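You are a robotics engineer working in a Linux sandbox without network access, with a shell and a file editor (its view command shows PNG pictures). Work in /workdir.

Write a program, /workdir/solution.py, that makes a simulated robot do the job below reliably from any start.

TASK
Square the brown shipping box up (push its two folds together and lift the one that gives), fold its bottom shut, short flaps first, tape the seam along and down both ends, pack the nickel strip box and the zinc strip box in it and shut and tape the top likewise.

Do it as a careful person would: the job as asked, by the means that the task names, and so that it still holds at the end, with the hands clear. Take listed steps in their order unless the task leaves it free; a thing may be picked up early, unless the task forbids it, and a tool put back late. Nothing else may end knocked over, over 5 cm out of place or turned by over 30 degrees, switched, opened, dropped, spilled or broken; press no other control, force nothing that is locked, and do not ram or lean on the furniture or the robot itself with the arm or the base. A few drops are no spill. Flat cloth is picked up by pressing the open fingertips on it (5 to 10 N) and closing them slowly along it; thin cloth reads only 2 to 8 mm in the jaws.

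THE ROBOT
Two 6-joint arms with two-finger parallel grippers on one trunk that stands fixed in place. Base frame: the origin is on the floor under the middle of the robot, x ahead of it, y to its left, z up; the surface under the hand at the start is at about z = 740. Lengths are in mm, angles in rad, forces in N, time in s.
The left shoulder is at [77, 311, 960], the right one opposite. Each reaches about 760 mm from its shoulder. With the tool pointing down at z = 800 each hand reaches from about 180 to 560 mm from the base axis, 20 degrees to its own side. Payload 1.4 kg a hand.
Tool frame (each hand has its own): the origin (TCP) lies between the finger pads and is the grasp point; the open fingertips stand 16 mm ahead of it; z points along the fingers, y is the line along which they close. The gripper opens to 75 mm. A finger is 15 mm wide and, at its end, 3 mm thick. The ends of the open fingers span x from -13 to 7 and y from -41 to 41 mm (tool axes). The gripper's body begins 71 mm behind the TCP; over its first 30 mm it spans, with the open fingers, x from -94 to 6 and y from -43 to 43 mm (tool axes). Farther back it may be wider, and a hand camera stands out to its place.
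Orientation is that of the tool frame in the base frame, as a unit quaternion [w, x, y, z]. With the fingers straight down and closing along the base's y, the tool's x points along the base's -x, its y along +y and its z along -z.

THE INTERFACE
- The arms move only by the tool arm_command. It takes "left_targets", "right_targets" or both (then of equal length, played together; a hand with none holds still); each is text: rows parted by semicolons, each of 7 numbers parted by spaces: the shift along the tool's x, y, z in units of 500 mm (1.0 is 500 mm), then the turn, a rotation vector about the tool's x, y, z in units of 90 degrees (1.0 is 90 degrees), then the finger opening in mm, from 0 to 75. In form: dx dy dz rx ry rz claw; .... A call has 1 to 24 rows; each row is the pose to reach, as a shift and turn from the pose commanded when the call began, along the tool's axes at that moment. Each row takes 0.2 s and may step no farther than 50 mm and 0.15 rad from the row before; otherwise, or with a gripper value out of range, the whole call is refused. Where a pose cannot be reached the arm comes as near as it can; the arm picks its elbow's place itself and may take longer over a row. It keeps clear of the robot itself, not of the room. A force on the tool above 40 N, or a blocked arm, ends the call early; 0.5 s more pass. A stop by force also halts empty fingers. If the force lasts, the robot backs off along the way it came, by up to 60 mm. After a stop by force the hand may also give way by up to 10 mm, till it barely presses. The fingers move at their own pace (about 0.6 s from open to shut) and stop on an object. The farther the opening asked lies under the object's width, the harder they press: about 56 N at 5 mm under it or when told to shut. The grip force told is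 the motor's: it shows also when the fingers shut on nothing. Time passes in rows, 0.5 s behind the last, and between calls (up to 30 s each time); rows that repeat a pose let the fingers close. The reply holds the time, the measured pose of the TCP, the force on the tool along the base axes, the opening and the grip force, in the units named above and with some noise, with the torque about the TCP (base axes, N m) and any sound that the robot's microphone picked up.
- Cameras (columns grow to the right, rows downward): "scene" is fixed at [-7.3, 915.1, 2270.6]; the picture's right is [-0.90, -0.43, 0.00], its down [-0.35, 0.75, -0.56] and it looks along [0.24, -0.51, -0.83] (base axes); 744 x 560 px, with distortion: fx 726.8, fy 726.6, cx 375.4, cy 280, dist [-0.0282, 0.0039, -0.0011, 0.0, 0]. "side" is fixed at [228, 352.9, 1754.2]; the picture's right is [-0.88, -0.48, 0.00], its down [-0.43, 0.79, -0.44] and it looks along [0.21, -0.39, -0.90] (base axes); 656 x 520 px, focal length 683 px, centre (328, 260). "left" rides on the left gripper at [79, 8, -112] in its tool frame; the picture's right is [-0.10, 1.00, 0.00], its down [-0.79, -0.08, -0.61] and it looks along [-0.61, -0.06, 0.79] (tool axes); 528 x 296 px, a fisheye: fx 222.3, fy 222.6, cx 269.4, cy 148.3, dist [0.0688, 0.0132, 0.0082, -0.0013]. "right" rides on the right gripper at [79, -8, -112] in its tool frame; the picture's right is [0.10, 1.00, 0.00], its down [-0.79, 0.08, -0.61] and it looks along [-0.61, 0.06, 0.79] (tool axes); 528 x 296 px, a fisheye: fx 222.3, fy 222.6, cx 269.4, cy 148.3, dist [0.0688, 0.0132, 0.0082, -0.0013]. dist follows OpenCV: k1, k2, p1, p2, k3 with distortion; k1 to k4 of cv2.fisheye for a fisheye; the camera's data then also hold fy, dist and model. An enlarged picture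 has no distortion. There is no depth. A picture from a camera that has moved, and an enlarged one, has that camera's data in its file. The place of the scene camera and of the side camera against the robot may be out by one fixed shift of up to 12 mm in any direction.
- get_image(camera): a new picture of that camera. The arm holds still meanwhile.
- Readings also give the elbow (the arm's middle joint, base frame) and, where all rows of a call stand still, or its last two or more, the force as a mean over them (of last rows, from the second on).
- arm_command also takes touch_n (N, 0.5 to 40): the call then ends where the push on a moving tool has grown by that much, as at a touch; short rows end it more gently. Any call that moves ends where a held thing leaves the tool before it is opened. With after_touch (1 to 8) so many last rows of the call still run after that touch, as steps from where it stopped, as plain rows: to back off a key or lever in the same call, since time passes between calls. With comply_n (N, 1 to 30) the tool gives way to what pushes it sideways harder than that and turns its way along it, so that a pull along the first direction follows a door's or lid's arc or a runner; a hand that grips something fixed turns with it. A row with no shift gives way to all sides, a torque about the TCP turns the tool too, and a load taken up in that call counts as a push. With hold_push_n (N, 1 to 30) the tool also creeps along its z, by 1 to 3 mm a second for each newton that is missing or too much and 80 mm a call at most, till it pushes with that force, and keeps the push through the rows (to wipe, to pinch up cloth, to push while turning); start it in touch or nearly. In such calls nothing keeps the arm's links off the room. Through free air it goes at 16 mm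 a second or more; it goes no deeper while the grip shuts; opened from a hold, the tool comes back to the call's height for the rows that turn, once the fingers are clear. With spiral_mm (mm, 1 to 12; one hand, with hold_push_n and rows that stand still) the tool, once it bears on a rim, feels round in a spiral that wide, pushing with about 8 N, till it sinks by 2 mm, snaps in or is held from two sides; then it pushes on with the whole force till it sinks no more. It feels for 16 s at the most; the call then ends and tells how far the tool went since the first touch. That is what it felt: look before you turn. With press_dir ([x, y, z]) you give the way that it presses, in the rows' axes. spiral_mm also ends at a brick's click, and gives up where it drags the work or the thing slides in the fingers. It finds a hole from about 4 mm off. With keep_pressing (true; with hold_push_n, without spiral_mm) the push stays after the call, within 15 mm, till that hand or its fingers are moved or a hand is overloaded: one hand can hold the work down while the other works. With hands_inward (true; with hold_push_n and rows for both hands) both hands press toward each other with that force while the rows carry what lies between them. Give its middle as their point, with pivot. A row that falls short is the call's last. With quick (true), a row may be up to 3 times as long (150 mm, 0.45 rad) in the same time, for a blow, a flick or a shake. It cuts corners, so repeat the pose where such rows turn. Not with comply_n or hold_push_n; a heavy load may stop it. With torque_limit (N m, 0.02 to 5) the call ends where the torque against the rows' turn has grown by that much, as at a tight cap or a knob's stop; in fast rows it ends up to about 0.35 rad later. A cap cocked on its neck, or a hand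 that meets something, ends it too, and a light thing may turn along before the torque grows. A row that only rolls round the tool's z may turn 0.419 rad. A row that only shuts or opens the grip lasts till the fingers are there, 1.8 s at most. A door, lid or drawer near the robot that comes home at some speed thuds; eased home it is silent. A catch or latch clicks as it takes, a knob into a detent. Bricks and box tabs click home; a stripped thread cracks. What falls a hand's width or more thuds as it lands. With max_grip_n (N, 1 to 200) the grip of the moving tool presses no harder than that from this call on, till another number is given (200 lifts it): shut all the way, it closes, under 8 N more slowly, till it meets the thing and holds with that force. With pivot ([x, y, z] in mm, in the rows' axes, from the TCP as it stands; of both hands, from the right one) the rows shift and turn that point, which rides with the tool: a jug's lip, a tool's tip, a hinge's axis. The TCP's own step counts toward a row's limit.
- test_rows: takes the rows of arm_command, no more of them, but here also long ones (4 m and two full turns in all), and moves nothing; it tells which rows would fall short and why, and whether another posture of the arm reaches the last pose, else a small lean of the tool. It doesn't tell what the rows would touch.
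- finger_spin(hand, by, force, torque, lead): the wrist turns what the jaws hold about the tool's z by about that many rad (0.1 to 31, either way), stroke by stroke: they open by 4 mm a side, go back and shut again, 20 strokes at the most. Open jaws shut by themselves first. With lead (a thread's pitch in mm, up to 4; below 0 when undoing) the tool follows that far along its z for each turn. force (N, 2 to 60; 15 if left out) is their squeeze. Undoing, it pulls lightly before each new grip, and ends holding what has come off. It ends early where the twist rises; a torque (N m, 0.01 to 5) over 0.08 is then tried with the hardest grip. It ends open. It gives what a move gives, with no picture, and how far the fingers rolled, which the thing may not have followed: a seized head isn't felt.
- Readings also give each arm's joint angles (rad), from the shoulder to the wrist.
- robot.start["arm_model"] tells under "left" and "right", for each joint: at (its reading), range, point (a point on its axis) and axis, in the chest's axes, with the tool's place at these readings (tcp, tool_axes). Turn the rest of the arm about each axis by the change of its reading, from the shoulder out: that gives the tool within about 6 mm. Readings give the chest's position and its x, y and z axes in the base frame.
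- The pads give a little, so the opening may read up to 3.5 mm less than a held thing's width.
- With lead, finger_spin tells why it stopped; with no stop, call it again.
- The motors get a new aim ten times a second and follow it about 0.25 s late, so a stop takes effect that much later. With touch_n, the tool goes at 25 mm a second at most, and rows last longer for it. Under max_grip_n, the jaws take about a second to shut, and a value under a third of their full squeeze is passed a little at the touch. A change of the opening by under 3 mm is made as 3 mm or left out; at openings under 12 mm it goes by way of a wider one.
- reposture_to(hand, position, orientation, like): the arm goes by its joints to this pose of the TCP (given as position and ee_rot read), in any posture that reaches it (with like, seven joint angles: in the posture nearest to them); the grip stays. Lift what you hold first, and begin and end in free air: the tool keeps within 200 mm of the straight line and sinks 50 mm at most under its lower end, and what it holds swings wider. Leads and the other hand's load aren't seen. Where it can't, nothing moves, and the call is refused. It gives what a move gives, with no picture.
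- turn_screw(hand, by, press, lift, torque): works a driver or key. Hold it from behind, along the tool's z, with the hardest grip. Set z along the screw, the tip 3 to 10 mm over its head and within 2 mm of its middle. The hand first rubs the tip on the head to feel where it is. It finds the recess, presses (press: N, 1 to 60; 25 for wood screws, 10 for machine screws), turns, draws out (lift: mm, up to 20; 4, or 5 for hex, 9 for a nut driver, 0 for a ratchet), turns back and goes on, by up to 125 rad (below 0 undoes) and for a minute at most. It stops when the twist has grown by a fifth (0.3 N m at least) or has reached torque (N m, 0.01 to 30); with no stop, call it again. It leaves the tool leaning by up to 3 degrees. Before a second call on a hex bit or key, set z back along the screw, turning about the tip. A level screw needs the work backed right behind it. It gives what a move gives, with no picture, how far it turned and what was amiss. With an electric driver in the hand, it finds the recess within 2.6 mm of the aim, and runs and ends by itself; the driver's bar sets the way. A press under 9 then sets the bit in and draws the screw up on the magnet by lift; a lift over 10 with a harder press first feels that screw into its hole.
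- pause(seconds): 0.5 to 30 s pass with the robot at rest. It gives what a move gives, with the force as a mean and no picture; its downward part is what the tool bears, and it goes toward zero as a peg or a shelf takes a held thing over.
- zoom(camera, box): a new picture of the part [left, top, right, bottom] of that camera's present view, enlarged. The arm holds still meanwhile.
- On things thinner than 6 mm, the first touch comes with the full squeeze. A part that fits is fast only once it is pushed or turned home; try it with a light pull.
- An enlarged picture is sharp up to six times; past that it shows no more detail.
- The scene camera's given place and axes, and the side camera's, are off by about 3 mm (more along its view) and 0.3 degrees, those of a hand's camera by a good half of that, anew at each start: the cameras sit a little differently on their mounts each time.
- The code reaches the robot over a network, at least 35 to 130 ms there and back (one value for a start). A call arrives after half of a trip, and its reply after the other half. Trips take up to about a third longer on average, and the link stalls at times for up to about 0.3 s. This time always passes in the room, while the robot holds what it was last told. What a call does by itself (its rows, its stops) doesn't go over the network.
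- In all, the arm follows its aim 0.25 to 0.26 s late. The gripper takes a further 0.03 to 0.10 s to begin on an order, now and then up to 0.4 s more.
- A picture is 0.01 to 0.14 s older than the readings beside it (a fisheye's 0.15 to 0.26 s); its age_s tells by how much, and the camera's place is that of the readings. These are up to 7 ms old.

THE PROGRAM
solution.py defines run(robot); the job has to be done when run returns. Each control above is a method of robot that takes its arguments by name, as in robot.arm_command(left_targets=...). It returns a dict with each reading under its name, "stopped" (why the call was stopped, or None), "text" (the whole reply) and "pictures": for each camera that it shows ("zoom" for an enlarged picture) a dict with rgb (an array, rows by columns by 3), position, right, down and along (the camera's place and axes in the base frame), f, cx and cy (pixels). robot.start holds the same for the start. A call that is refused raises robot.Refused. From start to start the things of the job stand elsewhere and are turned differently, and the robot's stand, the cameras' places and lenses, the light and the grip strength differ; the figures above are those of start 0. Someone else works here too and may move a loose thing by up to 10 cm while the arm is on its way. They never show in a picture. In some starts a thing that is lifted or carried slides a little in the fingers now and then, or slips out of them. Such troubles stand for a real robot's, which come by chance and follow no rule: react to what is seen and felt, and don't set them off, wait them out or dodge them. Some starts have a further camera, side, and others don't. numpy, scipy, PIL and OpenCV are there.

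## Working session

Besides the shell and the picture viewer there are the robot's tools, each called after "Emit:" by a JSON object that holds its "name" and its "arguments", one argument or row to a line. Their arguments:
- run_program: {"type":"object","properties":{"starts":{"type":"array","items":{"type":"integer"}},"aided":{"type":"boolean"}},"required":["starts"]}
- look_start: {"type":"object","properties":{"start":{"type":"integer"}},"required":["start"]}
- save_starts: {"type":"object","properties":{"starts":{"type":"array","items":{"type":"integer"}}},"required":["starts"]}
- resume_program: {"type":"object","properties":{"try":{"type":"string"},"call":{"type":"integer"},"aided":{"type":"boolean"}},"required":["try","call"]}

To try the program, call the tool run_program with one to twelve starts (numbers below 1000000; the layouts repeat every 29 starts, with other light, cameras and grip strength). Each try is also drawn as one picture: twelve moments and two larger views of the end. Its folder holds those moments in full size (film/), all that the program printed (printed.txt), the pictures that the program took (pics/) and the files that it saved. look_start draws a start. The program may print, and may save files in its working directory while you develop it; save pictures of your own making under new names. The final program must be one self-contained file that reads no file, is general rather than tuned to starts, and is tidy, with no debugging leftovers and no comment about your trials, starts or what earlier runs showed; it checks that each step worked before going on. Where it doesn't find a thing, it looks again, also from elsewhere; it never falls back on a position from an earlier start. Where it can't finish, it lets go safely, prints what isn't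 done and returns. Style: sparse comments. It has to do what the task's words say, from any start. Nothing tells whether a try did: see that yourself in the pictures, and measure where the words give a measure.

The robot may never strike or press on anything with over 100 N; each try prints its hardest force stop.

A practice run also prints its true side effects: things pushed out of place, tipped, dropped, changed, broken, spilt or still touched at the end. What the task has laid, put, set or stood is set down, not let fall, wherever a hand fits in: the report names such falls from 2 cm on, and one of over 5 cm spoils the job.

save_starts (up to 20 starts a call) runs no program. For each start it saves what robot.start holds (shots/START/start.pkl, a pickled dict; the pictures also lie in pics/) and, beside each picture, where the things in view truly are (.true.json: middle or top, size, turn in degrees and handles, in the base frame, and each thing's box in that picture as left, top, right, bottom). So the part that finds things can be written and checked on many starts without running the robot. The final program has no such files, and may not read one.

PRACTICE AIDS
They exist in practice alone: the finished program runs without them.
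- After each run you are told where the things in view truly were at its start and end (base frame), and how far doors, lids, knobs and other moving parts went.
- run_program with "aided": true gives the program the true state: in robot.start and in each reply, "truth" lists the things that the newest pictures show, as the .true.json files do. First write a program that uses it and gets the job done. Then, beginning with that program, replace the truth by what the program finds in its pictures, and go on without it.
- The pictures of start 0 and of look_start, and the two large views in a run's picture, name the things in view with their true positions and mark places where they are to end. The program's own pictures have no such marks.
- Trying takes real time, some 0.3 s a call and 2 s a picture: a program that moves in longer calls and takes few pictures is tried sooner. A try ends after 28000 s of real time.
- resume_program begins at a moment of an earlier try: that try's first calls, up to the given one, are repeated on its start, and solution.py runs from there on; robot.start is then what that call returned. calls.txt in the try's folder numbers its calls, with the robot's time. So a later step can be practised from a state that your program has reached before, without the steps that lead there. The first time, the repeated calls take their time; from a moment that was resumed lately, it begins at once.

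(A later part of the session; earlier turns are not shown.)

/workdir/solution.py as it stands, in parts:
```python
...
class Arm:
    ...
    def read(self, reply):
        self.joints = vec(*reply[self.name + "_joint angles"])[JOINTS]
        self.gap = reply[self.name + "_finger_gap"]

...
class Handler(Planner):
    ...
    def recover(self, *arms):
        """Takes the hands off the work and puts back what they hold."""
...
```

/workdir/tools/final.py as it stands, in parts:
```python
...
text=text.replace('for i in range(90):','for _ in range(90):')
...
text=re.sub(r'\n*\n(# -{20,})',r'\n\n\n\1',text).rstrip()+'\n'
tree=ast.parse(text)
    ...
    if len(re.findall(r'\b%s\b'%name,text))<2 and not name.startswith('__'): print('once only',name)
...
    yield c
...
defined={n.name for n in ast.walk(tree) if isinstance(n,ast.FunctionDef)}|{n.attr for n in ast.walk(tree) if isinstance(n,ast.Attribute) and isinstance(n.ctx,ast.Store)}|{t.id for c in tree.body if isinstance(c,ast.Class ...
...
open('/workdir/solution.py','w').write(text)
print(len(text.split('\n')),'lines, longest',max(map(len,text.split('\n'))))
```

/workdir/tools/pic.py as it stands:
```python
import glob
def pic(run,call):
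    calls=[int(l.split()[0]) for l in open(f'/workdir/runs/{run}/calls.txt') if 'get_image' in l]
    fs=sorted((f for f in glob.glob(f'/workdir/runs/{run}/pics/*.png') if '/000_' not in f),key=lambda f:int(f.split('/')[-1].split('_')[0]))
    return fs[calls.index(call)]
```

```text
truly, at the end (base frame, mm): brown shipping box middle [423.0, -36.0, 787.0], turned 7.0 degrees; nickel strip box middle [461.0, -94.0, 765.0], turned 96.0 degrees; brown shipping box inside top [431.0, -107.0, 748.0], turned 7.0 degrees; zinc strip box middle [398.0, -107.0, 765.0], turned 96.0 degrees; brown shipping box left top flap middle [365.0, -115.0, 829.0], turned to 90.0 degrees (shut 90.0, open 0.0); brown shipping box back top flap middle [435.0, -143.0, 833.0], turned to 90.1 degrees (shut 90.0, open 0.0); brown shipping box left wall middle [330.0, -119.0, 787.0], turned to 89.8 degrees (shut 90.0, open 0.0); brown shipping box back wall middle [440.0, -179.0, 787.0], turned to 90.2 degrees (shut 90.0, open 0.0); red tape gun middle [491.0, -419.0, 769.0], turned 8.0 degrees; brown shipping box front top flap middle [427.0, -71.0, 833.0], turned to 90.3 degrees (shut 90.0, open 0.0); brown shipping box left bottom flap middle [365.0, -115.0, 745.0], turned to 89.7 degrees (shut 90.0, open 0.0); brown shipping box back bottom flap middle [435.0, -143.0, 742.0], turned to 90.0 degrees (shut 90.0, open 0.0); brown shipping box front bottom flap middle [427.0, -71.0, 742.0], turned to 90.0 degrees (shut 90.0, open 0.0)
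truly, parts that move: brown shipping box front bottom flap turns from 90 (shut) to 0 (open) degrees: 0 at the start, 0 to 90.3 on the way, 90 at the end; brown shipping box left bottom flap turns from 90 (shut) to 0 (open) degrees: 0 at the start, 0 to 141.4 on the way, 89.7 at the end; brown shipping box back bottom flap turns from 90 (shut) to 0 (open) degrees: 0 at the start, -2.9 to 90.4 on the way, 90 at the end; brown shipping box left wall turns from 90 (shut) to 0 (open) degrees: 2 at the start, 2 to 135 on the way, 89.8 at the end; brown shipping box right bottom flap turns from 90 (shut) to 0 (open) degrees: -0 at the start, -0 to 143.4 on the way, 89.7 at the end; brown shipping box back wall turns from 90 (shut) to 0 (open) degrees: 178 at the start, 45 to 178 on the way, 90.2 at the end; brown shipping box right wall turns from 90 (shut) to 0 (open) degrees: 2 at the start, 2 to 135 on the way, 89.9 at the end; brown shipping box left top flap turns from 90 (shut) to 0 (open) degrees: 0 at the start, 0 to 129.3 on the way, 90 at the end
The box is packed and taped.

start 302: the program ran to its end; ended at 1451 s after 814 calls; force stops 0; side effects: none; picture: runs/121_start302/film.png
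truly, at the start (base frame, mm): brown shipping box middle [350.0, -5.0, 742.0], turned -90.0 degrees; nickel strip box middle [296.0, 288.0, 758.0], turned -137.0 degrees; brown shipping box inside top [310.0, -5.0, 813.0], turned -90.0 degrees; zinc strip box middle [416.0, 156.0, 758.0], turned -145.0 degrees; brown shipping box left bottom flap middle [273.0, 25.0, 748.0], turned to 0.0 degrees (shut 90.0, open 0.0); brown shipping box front bottom flap middle [269.0, -5.0, 742.0], turned to 0.0 degrees (shut 90.0, open 0.0); brown shipping box left wall middle [350.0, 25.0, 748.0], turned to 2.0 degrees (shut 90.0, open 0.0); brown shipping box back bottom flap middle [269.0, -145.0, 751.0], turned to 0.0 degrees (shut 90.0, open 0.0); brown shipping box back wall middle [350.0, -145.0, 751.0], turned to 178.0 degrees (shut 90.0, open 0.0); brown shipping box right bottom flap middle [273.0, -175.0, 744.0], turned to -0.0 degrees (shut 90.0, open 0.0); brown shipping box left top flap middle [427.0, 25.0, 748.0], turned to 0.0 degrees (shut 90.0, open 0.0); brown shipping box right wall middle [350.0, -175.0, 744.0], turned to 2.0 degrees (shut 90.0, open 0.0); brown shipping box front top flap middle [431.0, -5.0, 742.0], turned to 0.0 degrees (shut 90.0, open 0.0); brown shipping box back top flap middle [431.0, -145.0, 751.0], turned to 0.0 degrees (shut 90.0, open 0.0); brown shipping box right top flap middle [427.0, -175.0, 744.0], turned to -0.0 degrees (shut 90.0, open 0.0); red tape gun middle [389.0, -388.0, 769.0], turned 5.0 degrees
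truly, at the end (base frame, mm): brown shipping box middle [418.0, -29.0, 787.0], turned 11.0 degrees; nickel strip box middle [461.0, -81.0, 765.0], turned 100.0 degrees; zinc strip box middle [397.0, -102.0, 765.0], turned 101.0 degrees; red tape gun middle [391.0, -385.0, 769.0], turned 6.0 degrees; brown shipping box left top flap middle [367.0, -112.0, 829.0], turned to 90.0 degrees (shut 90.0, open 0.0); brown shipping box back top flap middle [439.0, -135.0, 833.0], turned to 90.1 degrees (shut 90.0, open 0.0); brown shipping box left wall middle [332.0, -119.0, 787.0], turned to 89.9 degrees (shut 90.0, open 0.0); brown shipping box back wall middle [446.0, -170.0, 787.0], turned to 90.1 degrees (shut 90.0, open 0.0); brown shipping box front top flap middle [425.0, -64.0, 833.0], turned to 90.3 degrees (shut 90.0, open 0.0); brown shipping box left bottom flap middle [367.0, -112.0, 745.0], turned to 89.7 degrees (shut 90.0, open 0.0); brown shipping box back bottom flap middle [439.0, -135.0, 742.0], turned to 90.0 degrees (shut 90.0, open 0.0); brown shipping box right top flap middle [497.0, -87.0, 829.0], turned to 90.0 degrees (shut 90.0, open 0.0); brown shipping box front bottom flap middle [425.0, -64.0, 742.0], turned to 90.0 degrees (shut 90.0, open 0.0); brown shipping box right wall middle [532.0, -80.0, 787.0], turned to 89.9 degrees (shut 90.0, open 0.0)
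truly, parts that move: brown shipping box left bottom flap turns from 90 (shut) to 0 (open) degrees: 0 at the start, 0 to 141.5 on the way, 89.7 at the end; brown shipping box front bottom flap turns from 90 (shut) to 0 (open) degrees: 0 at the start, -0.8 to 90.3 on the way, 90 at the end; brown shipping box left wall turns from 90 (shut) to 0 (open) degrees: 2 at the start, 2 to 135 on the way, 89.9 at the end; brown shipping box back bottom flap turns from 90 (shut) to 0 (open) degrees: 0 at the start, -2.1 to 90.3 on the way, 90 at the end; brown shipping box back wall turns from 90 (shut) to 0 (open) degrees: 178 at the start, 45 to 178 on the way, 90.1 at the end; brown shipping box right bottom flap turns from 90 (shut) to 0 (open) degrees: -0 at the start, -0 to 143.2 on the way, 89.7 at the end; brown shipping box left top flap turns from 90 (shut) to 0 (open) degrees: 0 at the start, 0 to 129.3 on the way, 90 at the end; brown shipping box right wall turns from 90 (shut) to 0 (open) degrees: 2 at the start, 2 to 135 on the way, 89.9 at the end
The box is packed and taped.

start 305: the program ran to its end; ended at 1613 s after 837 calls; force stops 0; side effects: none; picture: runs/121_start305/film.png
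truly, at the start (base frame, mm): brown shipping box middle [403.0, -123.0, 742.0], turned -104.0 degrees; nickel strip box middle [325.0, 116.0, 758.0], turned -85.0 degrees; brown shipping box inside top [365.0, -114.0, 813.0], turned -104.0 degrees; zinc strip box middle [441.0, 130.0, 758.0], turned 43.0 degrees; brown shipping box front bottom flap middle [324.0, -104.0, 742.0], turned to 0.0 degrees (shut 90.0, open 0.0); brown shipping box left wall middle [410.0, -94.0, 748.0], turned to 2.0 degrees (shut 90.0, open 0.0); brown shipping box left bottom flap middle [335.0, -76.0, 748.0], turned to 0.0 degrees (shut 90.0, open 0.0); brown shipping box back wall middle [370.0, -259.0, 751.0], turned to 178.0 degrees (shut 90.0, open 0.0); brown shipping box back bottom flap middle [291.0, -240.0, 751.0], turned to 0.0 degrees (shut 90.0, open 0.0); brown shipping box front top flap middle [482.0, -143.0, 742.0], turned to 0.0 degrees (shut 90.0, open 0.0); brown shipping box left top flap middle [486.0, -113.0, 748.0], turned to 0.0 degrees (shut 90.0, open 0.0); brown shipping box back top flap middle [449.0, -279.0, 751.0], turned to 0.0 degrees (shut 90.0, open 0.0); box leaflet middle [681.0, -157.0, 873.0], turned -105.0 degrees; red tape gun middle [422.0, -488.0, 769.0], turned 2.0 degrees
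truly, at the end (base frame, mm): brown shipping box middle [409.0, -16.0, 787.0], turned 9.0 degrees; nickel strip box middle [440.0, -75.0, 764.0], turned -81.0 degrees; brown shipping box inside top [420.0, -87.0, 748.0], turned 9.0 degrees; zinc strip box middle [385.0, -84.0, 765.0], turned 99.0 degrees; brown shipping box left top flap middle [355.0, -97.0, 829.0], turned to 90.0 degrees (shut 90.0, open 0.0); brown shipping box back top flap middle [426.0, -123.0, 833.0], turned to 90.0 degrees (shut 90.0, open 0.0); brown shipping box back wall middle [431.0, -158.0, 787.0], turned to 90.3 degrees (shut 90.0, open 0.0); brown shipping box left wall middle [319.0, -103.0, 787.0], turned to 89.7 degrees (shut 90.0, open 0.0); red tape gun middle [424.0, -488.0, 769.0], turned 2.0 degrees; brown shipping box front top flap middle [414.0, -52.0, 833.0], turned to 90.3 degrees (shut 90.0, open 0.0); brown shipping box left bottom flap middle [355.0, -97.0, 745.0], turned to 89.7 degrees (shut 90.0, open 0.0); brown shipping box back bottom flap middle [426.0, -123.0, 742.0], turned to 90.0 degrees (shut 90.0, open 0.0); brown shipping box right top flap middle [485.0, -77.0, 829.0], turned to 90.0 degrees (shut 90.0, open 0.0); brown shipping box front bottom flap middle [414.0, -52.0, 742.0], turned to 90.0 degrees (shut 90.0, open 0.0); brown shipping box right wall middle [521.0, -72.0, 787.0], turned to 89.7 degrees (shut 90.0, open 0.0)
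truly, parts that move: brown shipping box front bottom flap turns from 90 (shut) to 0 (open) degrees: 0 at the start, -0.3 to 90.3 on the way, 90 at the end; brown shipping box left wall turns from 90 (shut) to 0 (open) degrees: 2 at the start, 2 to 135 on the way, 89.7 at the end; brown shipping box left bottom flap turns from 90 (shut) to 0 (open) degrees: 0 at the start, 0 to 141.9 on the way, 89.7 at the end; brown shipping box back wall turns from 90 (shut) to 0 (open) degrees: 178 at the start, 45 to 178 on the way, 90.3 at the end; brown shipping box back bottom flap turns from 90 (shut) to 0 (open) degrees: 0 at the start, -2.3 to 90.4 on the way, 90 at the end; brown shipping box front top flap turns from 90 (shut) to 0 (open) degrees: 0 at the start, -1.4 to 90.3 on the way, 90.3 at the end; brown shipping box left top flap turns from 90 (shut) to 0 (open) degrees: 0 at the start, 0 to 129.4 on the way, 90 at the end; brown shipping box back top flap turns from 90 (shut) to 0 (open) degrees: 0 at the start, -2.6 to 90.3 on the way, 90 at the end
The box is packed and taped.

start 308: the program crashed; ended at 539 s after 234 calls; force stops 0; side effects: ct carton back bottom is still touched; ct carton front bottom is still touched; picture: runs/121_start308/film.png
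truly, at the start (base frame, mm): brown shipping box middle [363.0, -41.0, 742.0], turned -74.0 degrees; nickel strip box middle [290.0, 216.0, 758.0], turned 47.0 degrees; brown shipping box inside top [325.0, -52.0, 813.0], turned -74.0 degrees; zinc strip box middle [484.0, 154.0, 758.0], turned 33.0 degrees; brown shipping box front bottom flap middle [285.0, -63.0, 742.0], turned to 0.0 degrees (shut 90.0, open 0.0); brown shipping box left bottom flap middle [281.0, -33.0, 748.0], turned to 0.0 degrees (shut 90.0, open 0.0); brown shipping box left wall middle [355.0, -12.0, 748.0], turned to 2.0 degrees (shut 90.0, open 0.0); brown shipping box back bottom flap middle [325.0, -198.0, 751.0], turned to 0.0 degrees (shut 90.0, open 0.0); brown shipping box back wall middle [403.0, -175.0, 751.0], turned to 178.0 degrees (shut 90.0, open 0.0); brown shipping box left top flap middle [429.0, 10.0, 748.0], turned to 0.0 degrees (shut 90.0, open 0.0); brown shipping box front top flap middle [442.0, -18.0, 742.0], turned to 0.0 degrees (shut 90.0, open 0.0); brown shipping box back top flap middle [481.0, -152.0, 751.0], turned to 0.0 degrees (shut 90.0, open 0.0); box leaflet middle [674.0, -54.0, 873.0], turned -93.0 degrees; red tape gun middle [402.0, -439.0, 769.0], turned 8.0 degrees
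truly, at the end (base frame, mm): brown shipping box middle [392.0, -23.0, 856.0], turned -175.0 degrees; nickel strip box middle [290.0, 216.0, 758.0], turned 47.0 degrees; brown shipping box inside top [398.0, -95.0, 896.0], turned -175.0 degrees; zinc strip box middle [506.0, 266.0, 758.0], turned 0.0 degrees; brown shipping box right bottom flap middle [331.0, -101.0, 898.0], turned to 89.5 degrees (shut 90.0, open 0.0); brown shipping box right wall middle [295.0, -103.0, 856.0], turned to 88.7 degrees (shut 90.0, open 0.0); brown shipping box back bottom flap middle [398.0, -131.0, 904.0], turned to 87.2 degrees (shut 90.0, open 0.0); brown shipping box front bottom flap middle [395.0, -58.0, 908.0], turned to 81.2 degrees (shut 90.0, open 0.0); brown shipping box back wall middle [401.0, -167.0, 856.0], turned to 91.3 degrees (shut 90.0, open 0.0); brown shipping box left bottom flap middle [463.0, -89.0, 899.0], turned to 89.4 degrees (shut 90.0, open 0.0); brown shipping box right top flap middle [295.0, -103.0, 779.0], turned to 0.0 degrees (shut 90.0, open 0.0); brown shipping box back top flap middle [401.0, -167.0, 775.0], turned to -0.1 degrees (shut 90.0, open 0.0); brown shipping box front top flap middle [392.0, -25.0, 775.0], turned to 2.5 degrees (shut 90.0, open 0.0); brown shipping box left wall middle [498.0, -87.0, 856.0], turned to 88.7 degrees (shut 90.0, open 0.0); brown shipping box left top flap middle [498.0, -87.0, 779.0], turned to 0.0 degrees (shut 90.0, open 0.0); red tape gun middle [491.0, -483.0, 769.0], turned 18.0 degrees
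truly, parts that move: brown shipping box front bottom flap turns from 90 (shut) to 0 (open) degrees: 0 at the start, -0.6 to 90.3 on the way, 81.2 at the end; brown shipping box left bottom flap turns from 90 (shut) to 0 (open) degrees: 0 at the start, 0 to 142 on the way, 89.4 at the end; brown shipping box left wall turns from 90 (shut) to 0 (open) degrees: 2 at the start, 2 to 135 on the way, 88.7 at the end; brown shipping box back bottom flap turns from 90 (shut) to 0 (open) degrees: 0 at the start, -2.2 to 90.4 on the way, 87.2 at the end; brown shipping box back wall turns from 90 (shut) to 0 (open) degrees: 178 at the start, 45 to 178 on the way, 91.3 at the end; brown shipping box left top flap turns from 90 (shut) to 0 (open) degrees: 0 at the start, 0 to 0 on the way, 0 at the end; brown shipping box front top flap turns from 90 (shut) to 0 (open) degrees: 0 at the start, 0 to 5 on the way, 2.5 at the end; brown shipping box back top flap turns from 90 (shut) to 0 (open) degrees: 0 at the start, -2.3 to 1.9 on the way, -0.1 at the end
Traceback (most recent call last):
  File "solution.py", line 1978, in work
    step[0](*step[1:], x)
    ~~~~~~~^^^^^^^^^^^^^^
  File "solution.py", line 1843, in seal
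    whole = taper.run()
  File "solution.py", line 1537, in run
    job.travel(job.right, self.on_box(at(-CORNER, 25).but(40 * Z)), hold=2)
    ~~~~~~~~~~^^^^^^^^^^^^^^^^^^^^^^^^^^^^^^^^^^^^^^^^^^^^^^^^^^^^^^^^^^^^^
  File "solution.py", line 430, in travel
    self.move({arm: way + [goal]}, step=48 * pace, turn=0.145 * pace, hold=hold)
    ~~~~~~~~~^^^^^^^^^^^^^^^^^^^^^^^^^^^^^^^^^^^^^^^^^^^^^^^^^^^^^^^^^^^^^^^^^^^
  File "solution.py", line 338, in move
    self.send({arm: r + r[-1:] * hold for arm, r in rows.items()})
    ~~~~~~~~~^^^^^^^^^^^^^^^^^^^^^^^^^^^^^^^^^^^^^^^^^^^^^^^^^^^^^
  File "solution.py", line 352, in send
    raise Trouble("a move was stopped: %s" % reply["stopped"])
<run_path>.Trouble: a move was stopped: stopped in row 6 (right hand): the held thing left the tool; the commanded pose is now the measured one

During handling of the above exception, another exception occurred:

Traceback (most recent call last):
  File "solution.py", line 1996, in run
    job.work()
    ~~~~~~~~^^
  File "solution.py", line 1981, in work
    print("Beginning anew: %s." % trouble)
                                  ^^^^^^^
NameError: name 'trouble' is not defined. Did you mean: 'Trouble'?

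start 311: the program ran to its end; ended at 1611 s after 964 calls; force stops 0; side effects: none; picture: runs/121_start311/film.png
truly, at the start (base frame, mm): brown shipping box middle [368.0, 16.0, 742.0], turned -93.0 degrees; nickel strip box middle [352.0, 198.0, 758.0], turned -94.0 degrees; brown shipping box inside top [329.0, 18.0, 813.0], turned -93.0 degrees; zinc strip box middle [549.0, 198.0, 758.0], turned -50.0 degrees; red tape gun middle [473.0, -406.0, 769.0], turned 3.0 degrees; brown shipping box right wall middle [359.0, -154.0, 744.0], turned to 2.0 degrees (shut 90.0, open 0.0); brown shipping box right top flap middle [436.0, -158.0, 744.0], turned to -0.0 degrees (shut 90.0, open 0.0); brown shipping box right bottom flap middle [282.0, -150.0, 744.0], turned to -0.0 degrees (shut 90.0, open 0.0); brown shipping box back wall middle [361.0, -124.0, 751.0], turned to 178.0 degrees (shut 90.0, open 0.0); brown shipping box back top flap middle [442.0, -128.0, 751.0], turned to 0.0 degrees (shut 90.0, open 0.0); brown shipping box back bottom flap middle [280.0, -119.0, 751.0], turned to 0.0 degrees (shut 90.0, open 0.0)
truly, at the end (base frame, mm): brown shipping box middle [448.0, -228.0, 787.0], turned 178.0 degrees; nickel strip box middle [430.0, -169.0, 764.0], turned -91.0 degrees; brown shipping box inside top [450.0, -156.0, 748.0], turned 178.0 degrees; zinc strip box middle [490.0, -159.0, 765.0], turned 86.0 degrees; brown shipping box right top flap middle [383.0, -154.0, 829.0], turned to 90.0 degrees (shut 90.0, open 0.0); brown shipping box front top flap middle [449.0, -192.0, 833.0], turned to 90.2 degrees (shut 90.0, open 0.0); brown shipping box right wall middle [348.0, -153.0, 787.0], turned to 89.7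 degrees (shut 90.0, open 0.0); brown shipping box back top flap middle [450.0, -120.0, 833.0], turned to 90.3 degrees (shut 90.0, open 0.0); brown shipping box left top flap middle [516.0, -158.0, 829.0], turned to 90.0 degrees (shut 90.0, open 0.0); brown shipping box front bottom flap middle [449.0, -192.0, 742.0], turned to 90.0 degrees (shut 90.0, open 0.0); red tape gun middle [499.0, -410.0, 769.0], turned 3.0 degrees; brown shipping box back wall middle [451.0, -84.0, 787.0], turned to 90.3 degrees (shut 90.0, open 0.0); brown shipping box back bottom flap middle [450.0, -120.0, 742.0], turned to 90.0 degrees (shut 90.0, open 0.0); brown shipping box left wall middle [551.0, -159.0, 787.0], turned to 89.7 degrees (shut 90.0, open 0.0); brown shipping box left bottom flap middle [516.0, -158.0, 745.0], turned to 89.7 degrees (shut 90.0, open 0.0)
truly, parts that move: brown shipping box right wall turns from 90 (shut) to 0 (open) degrees: 2 at the start, 2 to 135 on the way, 89.7 at the end; brown shipping box right top flap turns from 90 (shut) to 0 (open) degrees: -0 at the start, -0 to 129.3 on the way, 90 at the end; brown shipping box right bottom flap turns from 90 (shut) to 0 (open) degrees: -0 at the start, -0 to 143.2 on the way, 89.7 at the end; brown shipping box back wall turns from 90 (shut) to 0 (open) degrees: 178 at the start, 45 to 178 on the way, 90.3 at the end; brown shipping box back top flap turns from 90 (shut) to 0 (open) degrees: 0 at the start, -2.3 to 90.3 on the way, 90.3 at the end; brown shipping box back bottom flap turns from 90 (shut) to 0 (open) degrees: 0 at the start, -3.4 to 90.4 on the way, 90 at the end; brown shipping box left bottom flap turns from 90 (shut) to 0 (open) degrees: 0 at the start, 0 to 142.5 on the way, 89.7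 at the end; brown shipping box left wall turns from 90 (shut) to 0 (open) degrees: 2 at the start, 2 to 135 on the way, 89.7 at the end
The box is packed and taped.

start 316: the program crashed; ended at 513 s after 211 calls; force stops 0; side effects: ct carton back bottom is still touched; ct carton front bottom is still touched; picture: runs/121_start316/film.png
truly, at the start (base frame, mm): brown shipping box middle [350.0, -105.0, 742.0], turned -90.0 degrees; nickel strip box middle [361.0, 136.0, 758.0], turned 115.0 degrees; brown shipping box inside top [310.0, -105.0, 813.0], turned -90.0 degrees; zinc strip box middle [473.0, 180.0, 758.0], turned 133.0 degrees; brown shipping box left wall middle [350.0, -75.0, 748.0], turned to 2.0 degrees (shut 90.0, open 0.0); brown shipping box left bottom flap middle [273.0, -75.0, 748.0], turned to 0.0 degrees (shut 90.0, open 0.0); brown shipping box front bottom flap middle [269.0, -105.0, 742.0], turned to 0.0 degrees (shut 90.0, open 0.0); brown shipping box left top flap middle [427.0, -75.0, 748.0], turned to 0.0 degrees (shut 90.0, open 0.0); brown shipping box front top flap middle [431.0, -105.0, 742.0], turned to 0.0 degrees (shut 90.0, open 0.0); brown shipping box back wall middle [350.0, -245.0, 751.0], turned to 178.0 degrees (shut 90.0, open 0.0); brown shipping box back bottom flap middle [269.0, -245.0, 751.0], turned to 0.0 degrees (shut 90.0, open 0.0); brown shipping box back top flap middle [431.0, -245.0, 751.0], turned to 0.0 degrees (shut 90.0, open 0.0); box leaflet middle [714.0, -135.0, 873.0], turned -90.0 degrees; red tape gun middle [389.0, -488.0, 769.0], turned 5.0 degrees
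truly, at the end (base frame, mm): brown shipping box middle [425.0, -55.0, 856.0], turned 177.0 degrees; nickel strip box middle [332.0, 174.0, 758.0], turned 94.0 degrees; brown shipping box inside top [421.0, -127.0, 896.0], turned 177.0 degrees; zinc strip box middle [555.0, 186.0, 758.0], turned -90.0 degrees; brown shipping box back bottom flap middle [416.0, -196.0, 938.0], turned to 4.1 degrees (shut 90.0, open 0.0); brown shipping box front bottom flap middle [423.0, -90.0, 901.0], turned to 90.4 degrees (shut 90.0, open 0.0); brown shipping box right bottom flap middle [354.0, -124.0, 898.0], turned to 90.1 degrees (shut 90.0, open 0.0); brown shipping box left bottom flap middle [487.0, -130.0, 898.0], turned to 90.1 degrees (shut 90.0, open 0.0); brown shipping box back wall middle [416.0, -198.0, 856.0], turned to 90.9 degrees (shut 90.0, open 0.0); brown shipping box right wall middle [319.0, -122.0, 856.0], turned to 89.1 degrees (shut 90.0, open 0.0); brown shipping box left wall middle [522.0, -132.0, 856.0], turned to 89.1 degrees (shut 90.0, open 0.0); brown shipping box front top flap middle [425.0, -60.0, 775.0], turned to 7.7 degrees (shut 90.0, open 0.0); brown shipping box back top flap middle [416.0, -199.0, 775.0], turned to -0.1 degrees (shut 90.0, open 0.0); brown shipping box right top flap middle [319.0, -122.0, 779.0], turned to 0.0 degrees (shut 90.0, open 0.0); brown shipping box left top flap middle [522.0, -132.0, 779.0], turned to 0.0 degrees (shut 90.0, open 0.0); box leaflet middle [714.0, -135.0, 873.0], turned -90.0 degrees
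truly, parts that move: brown shipping box left wall turns from 90 (shut) to 0 (open) degrees: 2 at the start, 2 to 135 on the way, 89.1 at the end; brown shipping box left bottom flap turns from 90 (shut) to 0 (open) degrees: 0 at the start, 0 to 141.4 on the way, 90.1 at the end; brown shipping box front bottom flap turns from 90 (shut) to 0 (open) degrees: 0 at the start, -1.2 to 90.4 on the way, 90.4 at the end; brown shipping box left top flap turns from 90 (shut) to 0 (open) degrees: 0 at the start, 0 to 0 on the way, 0 at the end; brown shipping box front top flap turns from 90 (shut) to 0 (open) degrees: 0 at the start, 0 to 7.7 on the way, 7.7 at the end; brown shipping box back wall turns from 90 (shut) to 0 (open) degrees: 178 at the start, 45 to 178 on the way, 90.9 at the end; brown shipping box back bottom flap turns from 90 (shut) to 0 (open) degrees: 0 at the start, -2.1 to 15.2 on the way, 4.1 at the end; brown shipping box back top flap turns from 90 (shut) to 0 (open) degrees: 0 at the start, -0.1 to 1.9 on the way, -0.1 at the end
Traceback (most recent call last):
  File "solution.py", line 1978, in work
    step[0](*step[1:], x)
    ~~~~~~~^^^^^^^^^^^^^^
  File "solution.py", line 1838, in seal
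    self.fold_long(x)
    ~~~~~~~~~~~~~~^^^
  File "solution.py", line 1813, in fold_long
    raise Trouble("the box has slid aside")
<run_path>.Trouble: the box has slid aside

During handling of the above exception, another exception occurred:

Traceback (most recent call last):
  File "solution.py", line 1996, in run
    job.work()
    ~~~~~~~~^^
  File "solution.py", line 1981, in work
    print("Beginning anew: %s." % trouble)
                                  ^^^^^^^
NameError: name 'trouble' is not defined. Did you mean: 'Trouble'?

start 318: the program ran to its end; ended at 1893 s after 1079 calls; force stops 0; side effects: none; picture: runs/121_start318/film.png
truly, at the start (base frame, mm): brown shipping box middle [373.0, -148.0, 742.0], turned -31.0 degrees; nickel strip box middle [282.0, 12.0, 758.0], turned 85.0 degrees; brown shipping box inside top [352.0, -182.0, 813.0], turned -31.0 degrees; zinc strip box middle [525.0, 29.0, 758.0], turned -172.0 degrees; brown shipping box left bottom flap middle [307.0, -199.0, 748.0], turned to 0.0 degrees (shut 90.0, open 0.0); brown shipping box front bottom flap middle [330.0, -218.0, 742.0], turned to 0.0 degrees (shut 90.0, open 0.0); brown shipping box left wall middle [347.0, -133.0, 748.0], turned to 2.0 degrees (shut 90.0, open 0.0); brown shipping box back bottom flap middle [450.0, -290.0, 751.0], turned to 0.0 degrees (shut 90.0, open 0.0); brown shipping box back wall middle [492.0, -221.0, 751.0], turned to 178.0 degrees (shut 90.0, open 0.0); brown shipping box left top flap middle [387.0, -66.0, 748.0], turned to 0.0 degrees (shut 90.0, open 0.0); brown shipping box front top flap middle [415.0, -79.0, 742.0], turned to 0.0 degrees (shut 90.0, open 0.0); brown shipping box back top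 flap middle [534.0, -151.0, 751.0], turned to 0.0 degrees (shut 90.0, open 0.0); red tape gun middle [451.0, -449.0, 769.0], turned 9.0 degrees; brown shipping box right top flap middle [558.0, -170.0, 744.0], turned to -0.0 degrees (shut 90.0, open 0.0); box leaflet middle [747.0, -213.0, 873.0], turned -92.0 degrees
truly, at the end (base frame, mm): brown shipping box middle [459.0, -104.0, 787.0], turned -1.0 degrees; nickel strip box middle [476.0, -171.0, 764.0], turned 89.0 degrees; brown shipping box inside top [458.0, -176.0, 748.0], turned -1.0 degrees; zinc strip box middle [422.0, -168.0, 765.0], turned 89.0 degrees; brown shipping box left top flap middle [392.0, -175.0, 829.0], turned to 90.0 degrees (shut 90.0, open 0.0); brown shipping box back top flap middle [457.0, -212.0, 833.0], turned to 90.0 degrees (shut 90.0, open 0.0); brown shipping box left wall middle [356.0, -175.0, 787.0], turned to 89.8 degrees (shut 90.0, open 0.0); brown shipping box back wall middle [457.0, -248.0, 787.0], turned to 90.2 degrees (shut 90.0, open 0.0); brown shipping box front top flap middle [458.0, -140.0, 833.0], turned to 90.3 degrees (shut 90.0, open 0.0); brown shipping box left bottom flap middle [392.0, -175.0, 745.0], turned to 89.7 degrees (shut 90.0, open 0.0); red tape gun middle [452.0, -448.0, 769.0], turned 9.0 degrees; brown shipping box back bottom flap middle [457.0, -212.0, 742.0], turned to 90.0 degrees (shut 90.0, open 0.0); brown shipping box front bottom flap middle [458.0, -140.0, 742.0], turned to 90.0 degrees (shut 90.0, open 0.0)
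truly, parts that move: brown shipping box left bottom flap turns from 90 (shut) to 0 (open) degrees: 0 at the start, 0 to 141.5 on the way, 89.7 at the end; brown shipping box front bottom flap turns from 90 (shut) to 0 (open) degrees: 0 at the start, -0.1 to 90.3 on the way, 90 at the end; brown shipping box left wall turns from 90 (shut) to 0 (open) degrees: 2 at the start, 2 to 135 on the way, 89.8 at the end; brown shipping box back bottom flap turns from 90 (shut) to 0 (open) degrees: 0 at the start, -2.7 to 90.3 on the way, 90 at the end; brown shipping box back wall turns from 90 (shut) to 0 (open) degrees: 178 at the start, 45 to 178 on the way, 90.2 at the end; brown shipping box left top flap turns from 90 (shut) to 0 (open) degrees: 0 at the start, 0 to 129.4 on the way, 90 at the end; brown shipping box front top flap turns from 90 (shut) to 0 (open) degrees: 0 at the start, -1.9 to 90.3 on the way, 90.3 at the end; brown shipping box back top flap turns from 90 (shut) to 0 (open) degrees: 0 at the start, -1.8 to 90.4 on the way, 90 at the end
The box is packed and taped.
```

```bash
cd /workdir && python3 - <<'EOF'
p='tools/final.py';s=open(p).read()
s=s.replace("""text=text.replace('except Trouble as trouble:','except Trouble:')""",
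"""old='''            except Trouble as trouble:
                self.recover(*(arms or ()))'''
assert text.count(old)==1
text=text.replace(old,old.replace(' as trouble',''))""")
s=s.replace("""open('/workdir/solution.py','w').write(text)""",
"""import dis,builtins,types
space={};code=compile(text,'solution.py','exec');exec(code,space)
def walk(c):
    yield c
    for k in c.co_consts:
        if isinstance(k,types.CodeType): yield from walk(k)
for c in walk(code):
    for i in dis.get_instructions(c):
        if i.opname=='LOAD_GLOBAL': assert i.argval in space or hasattr(builtins,i.argval),('undefined',c.co_name,i.argval)
defined={n.name for n in ast.walk(tree) if isinstance(n,ast.FunctionDef)}|{n.attr for n in ast.walk(tree) if isinstance(n,ast.Attribute) and isinstance(n.ctx,ast.Store)}|{t.id for c in tree.body if isinstance(c,ast.ClassDef) for n in c.body if isinstance(n,ast.Assign) for t in n.targets}
for n in ast.walk(tree):
    if isinstance(n,ast.Attribute) and isinstance(n.value,ast.Name) and n.value.id in('self','job','arm','taper','fit','view','eye','goal','grip'): assert n.attr in defined,('attribute',n.attr,n.lineno)
open('/workdir/solution.py','w').write(text)""")
open(p,'w').write(s)
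EOF
python3 tools/final.py && diff old/final_121.py solution.py; cat src/*.py > /tmp/all.py; diff -B /tmp/all.py solution.py | grep '^[<>]' | grep -vE '^<\s*(self\.|job\.|self\.job\.)(log|trace)\(' 
```

```text
2003 lines, longest 144
1979c1979
<             except Trouble:
---
>             except Trouble as trouble:
<     def log(self, *a):
<         pass
< 
<     probe = trace = log
< 
<             except Trouble as trouble:
>             except Trouble:
<         self.seen = best.score, best.x
<         job.sight = fit.score, fit.matched, self.offset
<         job.offset = self.offset
<                 for i in range(90):
>                 for _ in range(90):
```

```bash
cd /workdir && for s in 290 291 293 295 299 302 305 311 318; do echo "$s: $(cat runs/121_start$s/printed.txt | tr '\n' '|') $(wc -l < runs/121_start$s/calls.txt)"; done; tail -5 runs/121_start308/calls.txt | cut -c1-200; cat tools/tapes.py tools/logged.py
```

```text
290: The box is packed and taped.| 742
291: The box is packed and taped.| 838
293: The box is packed and taped.| 773
295: The box is packed and taped.| 820
299: The box is packed and taped.| 837
302: The box is packed and taped.| 814
305: The box is packed and taped.| 837
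311: The box is packed and taped.| 964
318: The box is packed and taped.| 1079
230 530.9 s arm_command
231 532.9 s arm_command
232 533.0 s get_image
233 536.1 s arm_command
234 538.7 s arm_command
"""the hand pictures taken just before turning over and at the end"""
import sys,glob,re,cv2,numpy as np
sys.path.insert(0,'/workdir/tools')
from pic import pic
ims=[]
for d in sorted(glob.glob('/workdir/runs/%s_start*'%sys.argv[1])):
    run=d.split('/')[-1];L=open(d+'/log.txt').read().split('\n')
    if not any('DONE' in l for l in L): continue
    calls=[int(x.split()[0]) for x in open(d+'/calls.txt') if 'get_image' in x]
    marks=[int([l for l in L if 'STEP turn_over' in l][0].split()[0]),int([l for l in L if ' box top' in l][-1].split()[0])]
    row=[]
    for m in marks:
        for c in [c for c in calls if c<=m][-3:-1]:
            im=cv2.imread(pic(run,c));f=im.astype(np.float32)+4;k=(np.log(f[...,2]/f[...,0])>0.45)&(im.max(2)>25)
            k=cv2.morphologyEx(np.uint8(k),cv2.MORPH_OPEN,np.ones((9,9)));n,lab,st,cen=cv2.connectedComponentsWithStats(k);i=1+st[1:,4].argmax()
            x,y=np.clip(cen[i],(110,90),(418,206)).astype(int);im=im[y-90:y+90,x-100:x+100];im=cv2.convertScaleAbs(im,alpha=200/np.percentile(im[...,2],90));row.append(im)
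    row=np.hstack(row);cv2.putText(row,run[9:],(4,14),0,.5,(0,255,255),2);ims.append(row)
ims+=[ims[0]*0]*(len(ims)%2)
cv2.imwrite('/workdir/view/b.png',np.vstack([np.hstack(ims[i:i+2]) for i in range(0,len(ims),2)]))
"""self-contained solution.py that keeps the log lines"""
import glob
t=''.join(open(f).read() for f in sorted(glob.glob('/workdir/src/*.py')))
t=t.replace('''    def log(self, *a):
        pass

    probe = trace = log
''','''    def log(self, *a):
        def text(v):
            if isinstance(v, (float, np.floating)):
                return "%.2f" % v if abs(v) < 3 else "%.1f" % v
            if isinstance(v, np.ndarray):
                return "(" + ",".join("%.1f" % k for k in v.ravel()) + ")"
            return "[" + " ".join(map(text, v)) + "]" if isinstance(v, (list, tuple)) else str(v)
        with open("log.txt", "a") as f:
            print(self.n, *map(text, a), file=f)

    def probe(self, height):
        return "seen %.1f %s sight %.1f" % (self.seen[0], np.round(self.seen[1][[0, 2, 4, 5]]), self.sight[0])

    def trace(self, i, way, y, rips, pull, *_):
        self.tr = (self.tr if i % 6 else []) + ["%.0f/%.0f" % (way, y)]
        if i % 6 == 5:
            self.log(*self.tr, "P%d/%.1f" % (rips, pull), self.probe(0))
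''')
t=t.replace('''        reply = getattr(self.robot, control)(**arguments)
''','''        reply = getattr(self.robot, control)(**arguments)
        self.n = getattr(self, "n", 0) + 1
        if reply.get("heard") not in (None, "", "rip") or reply.get("stopped"):
            self.log("**", reply.get("heard") or "", reply.get("stopped") or "")
        for key in reply:
            if "reach" in key:
                self.log("** reach", key, reply[key][:100])
''')
t=t.replace('''        print("The box is packed and taped.")''','''        print("The box is packed and taped.")
        job.log("DONE")''').replace('''        job.let_go()''','''        job.log("FAILED", trouble)
        job.let_go()''')
open('/workdir/solution.py','w').write(t)
```

```bash
cd /workdir && cp solution.py old/final_122.py && ls runs/121_start290/ runs/121_start290/film | head -40; cat tools/pic.py; tail -14 runs/121_start290/calls.txt; ls runs/121_start290/pics | tail -8
```

```text
runs/121_start290/:
calls.txt
film
film.png
pics
printed.txt
solution.py

runs/121_start290/film:
00_0s.png
01_180s.png
02_511s.png
03_584s.png
04_798s.png
05_979s.png
06_1064s.png
07_1183s.png
08_1245s.png
09_1271s.png
10_1316s.png
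11_1370s.png
import glob
def pic(run,call):
    calls=[int(l.split()[0]) for l in open(f'/workdir/runs/{run}/calls.txt') if 'get_image' in l]
    fs=sorted((f for f in glob.glob(f'/workdir/runs/{run}/pics/*.png') if '/000_' not in f),key=lambda f:int(f.split('/')[-1].split('_')[0]))
    return fs[calls.index(call)]
729 1345.6 s arm_command
730 1347.5 s arm_command
731 1350.6 s arm_command
732 1350.7 s get_image
733 1354.0 s arm_command
734 1354.1 s get_image
735 1357.5 s arm_command
736 1360.4 s arm_command
737 1360.5 s get_image
738 1365.3 s arm_command
739 1365.4 s get_image
740 1365.5 s get_image
741 1366.8 s arm_command
742 1370.1 s arm_command
764_right.json
764_right.png
767_scene.json
767_scene.png
769_right.json
769_right.png
770_scene.json
770_scene.png
```

View /workdir/runs/121_start318/film.png

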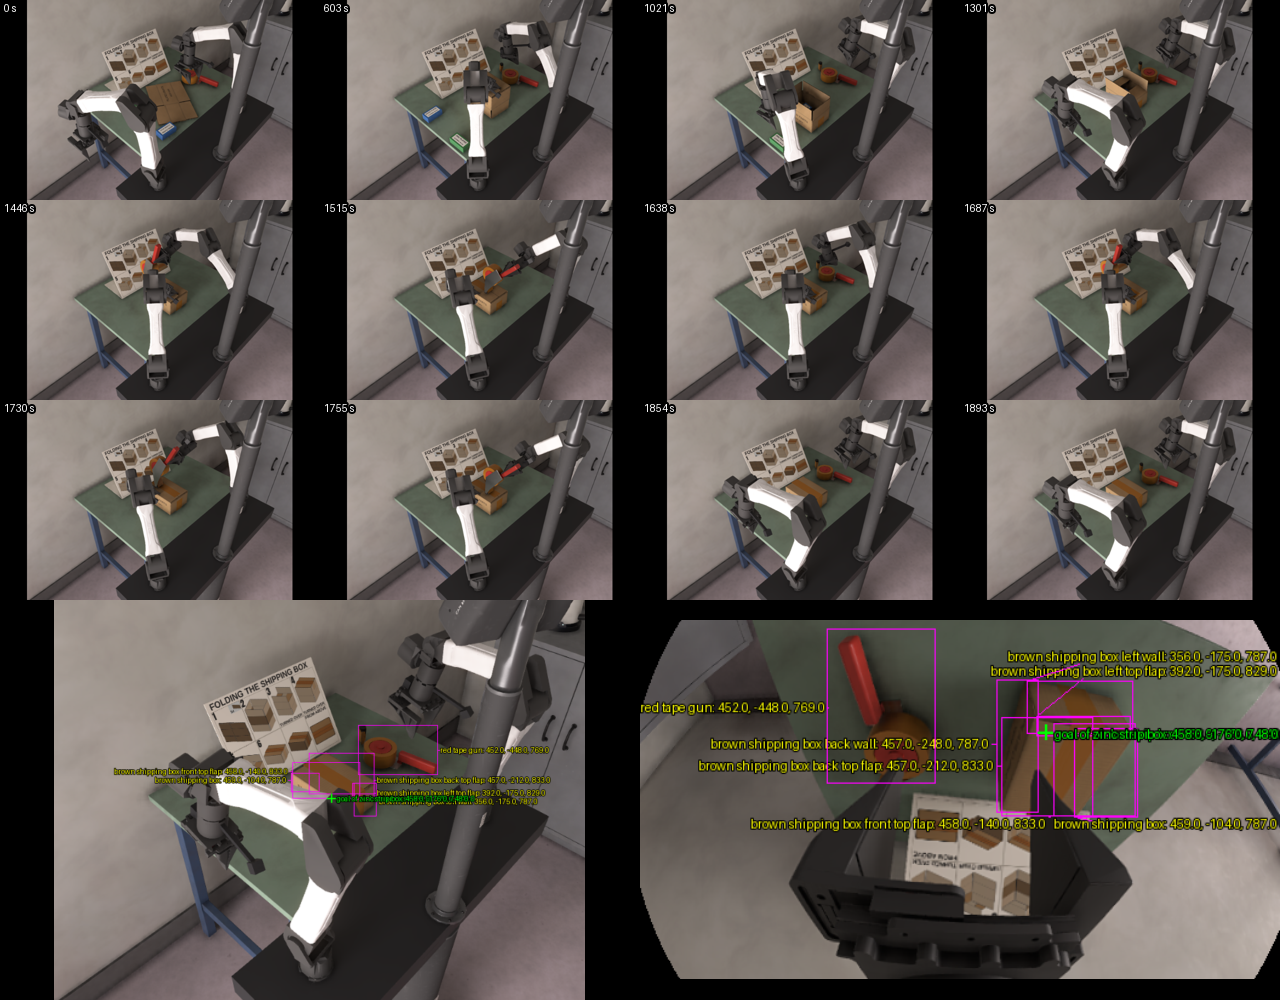

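```bash
cd /workdir && python3 tools/logged.py && python3 -c "import solution"
```

```text
(no output)
```

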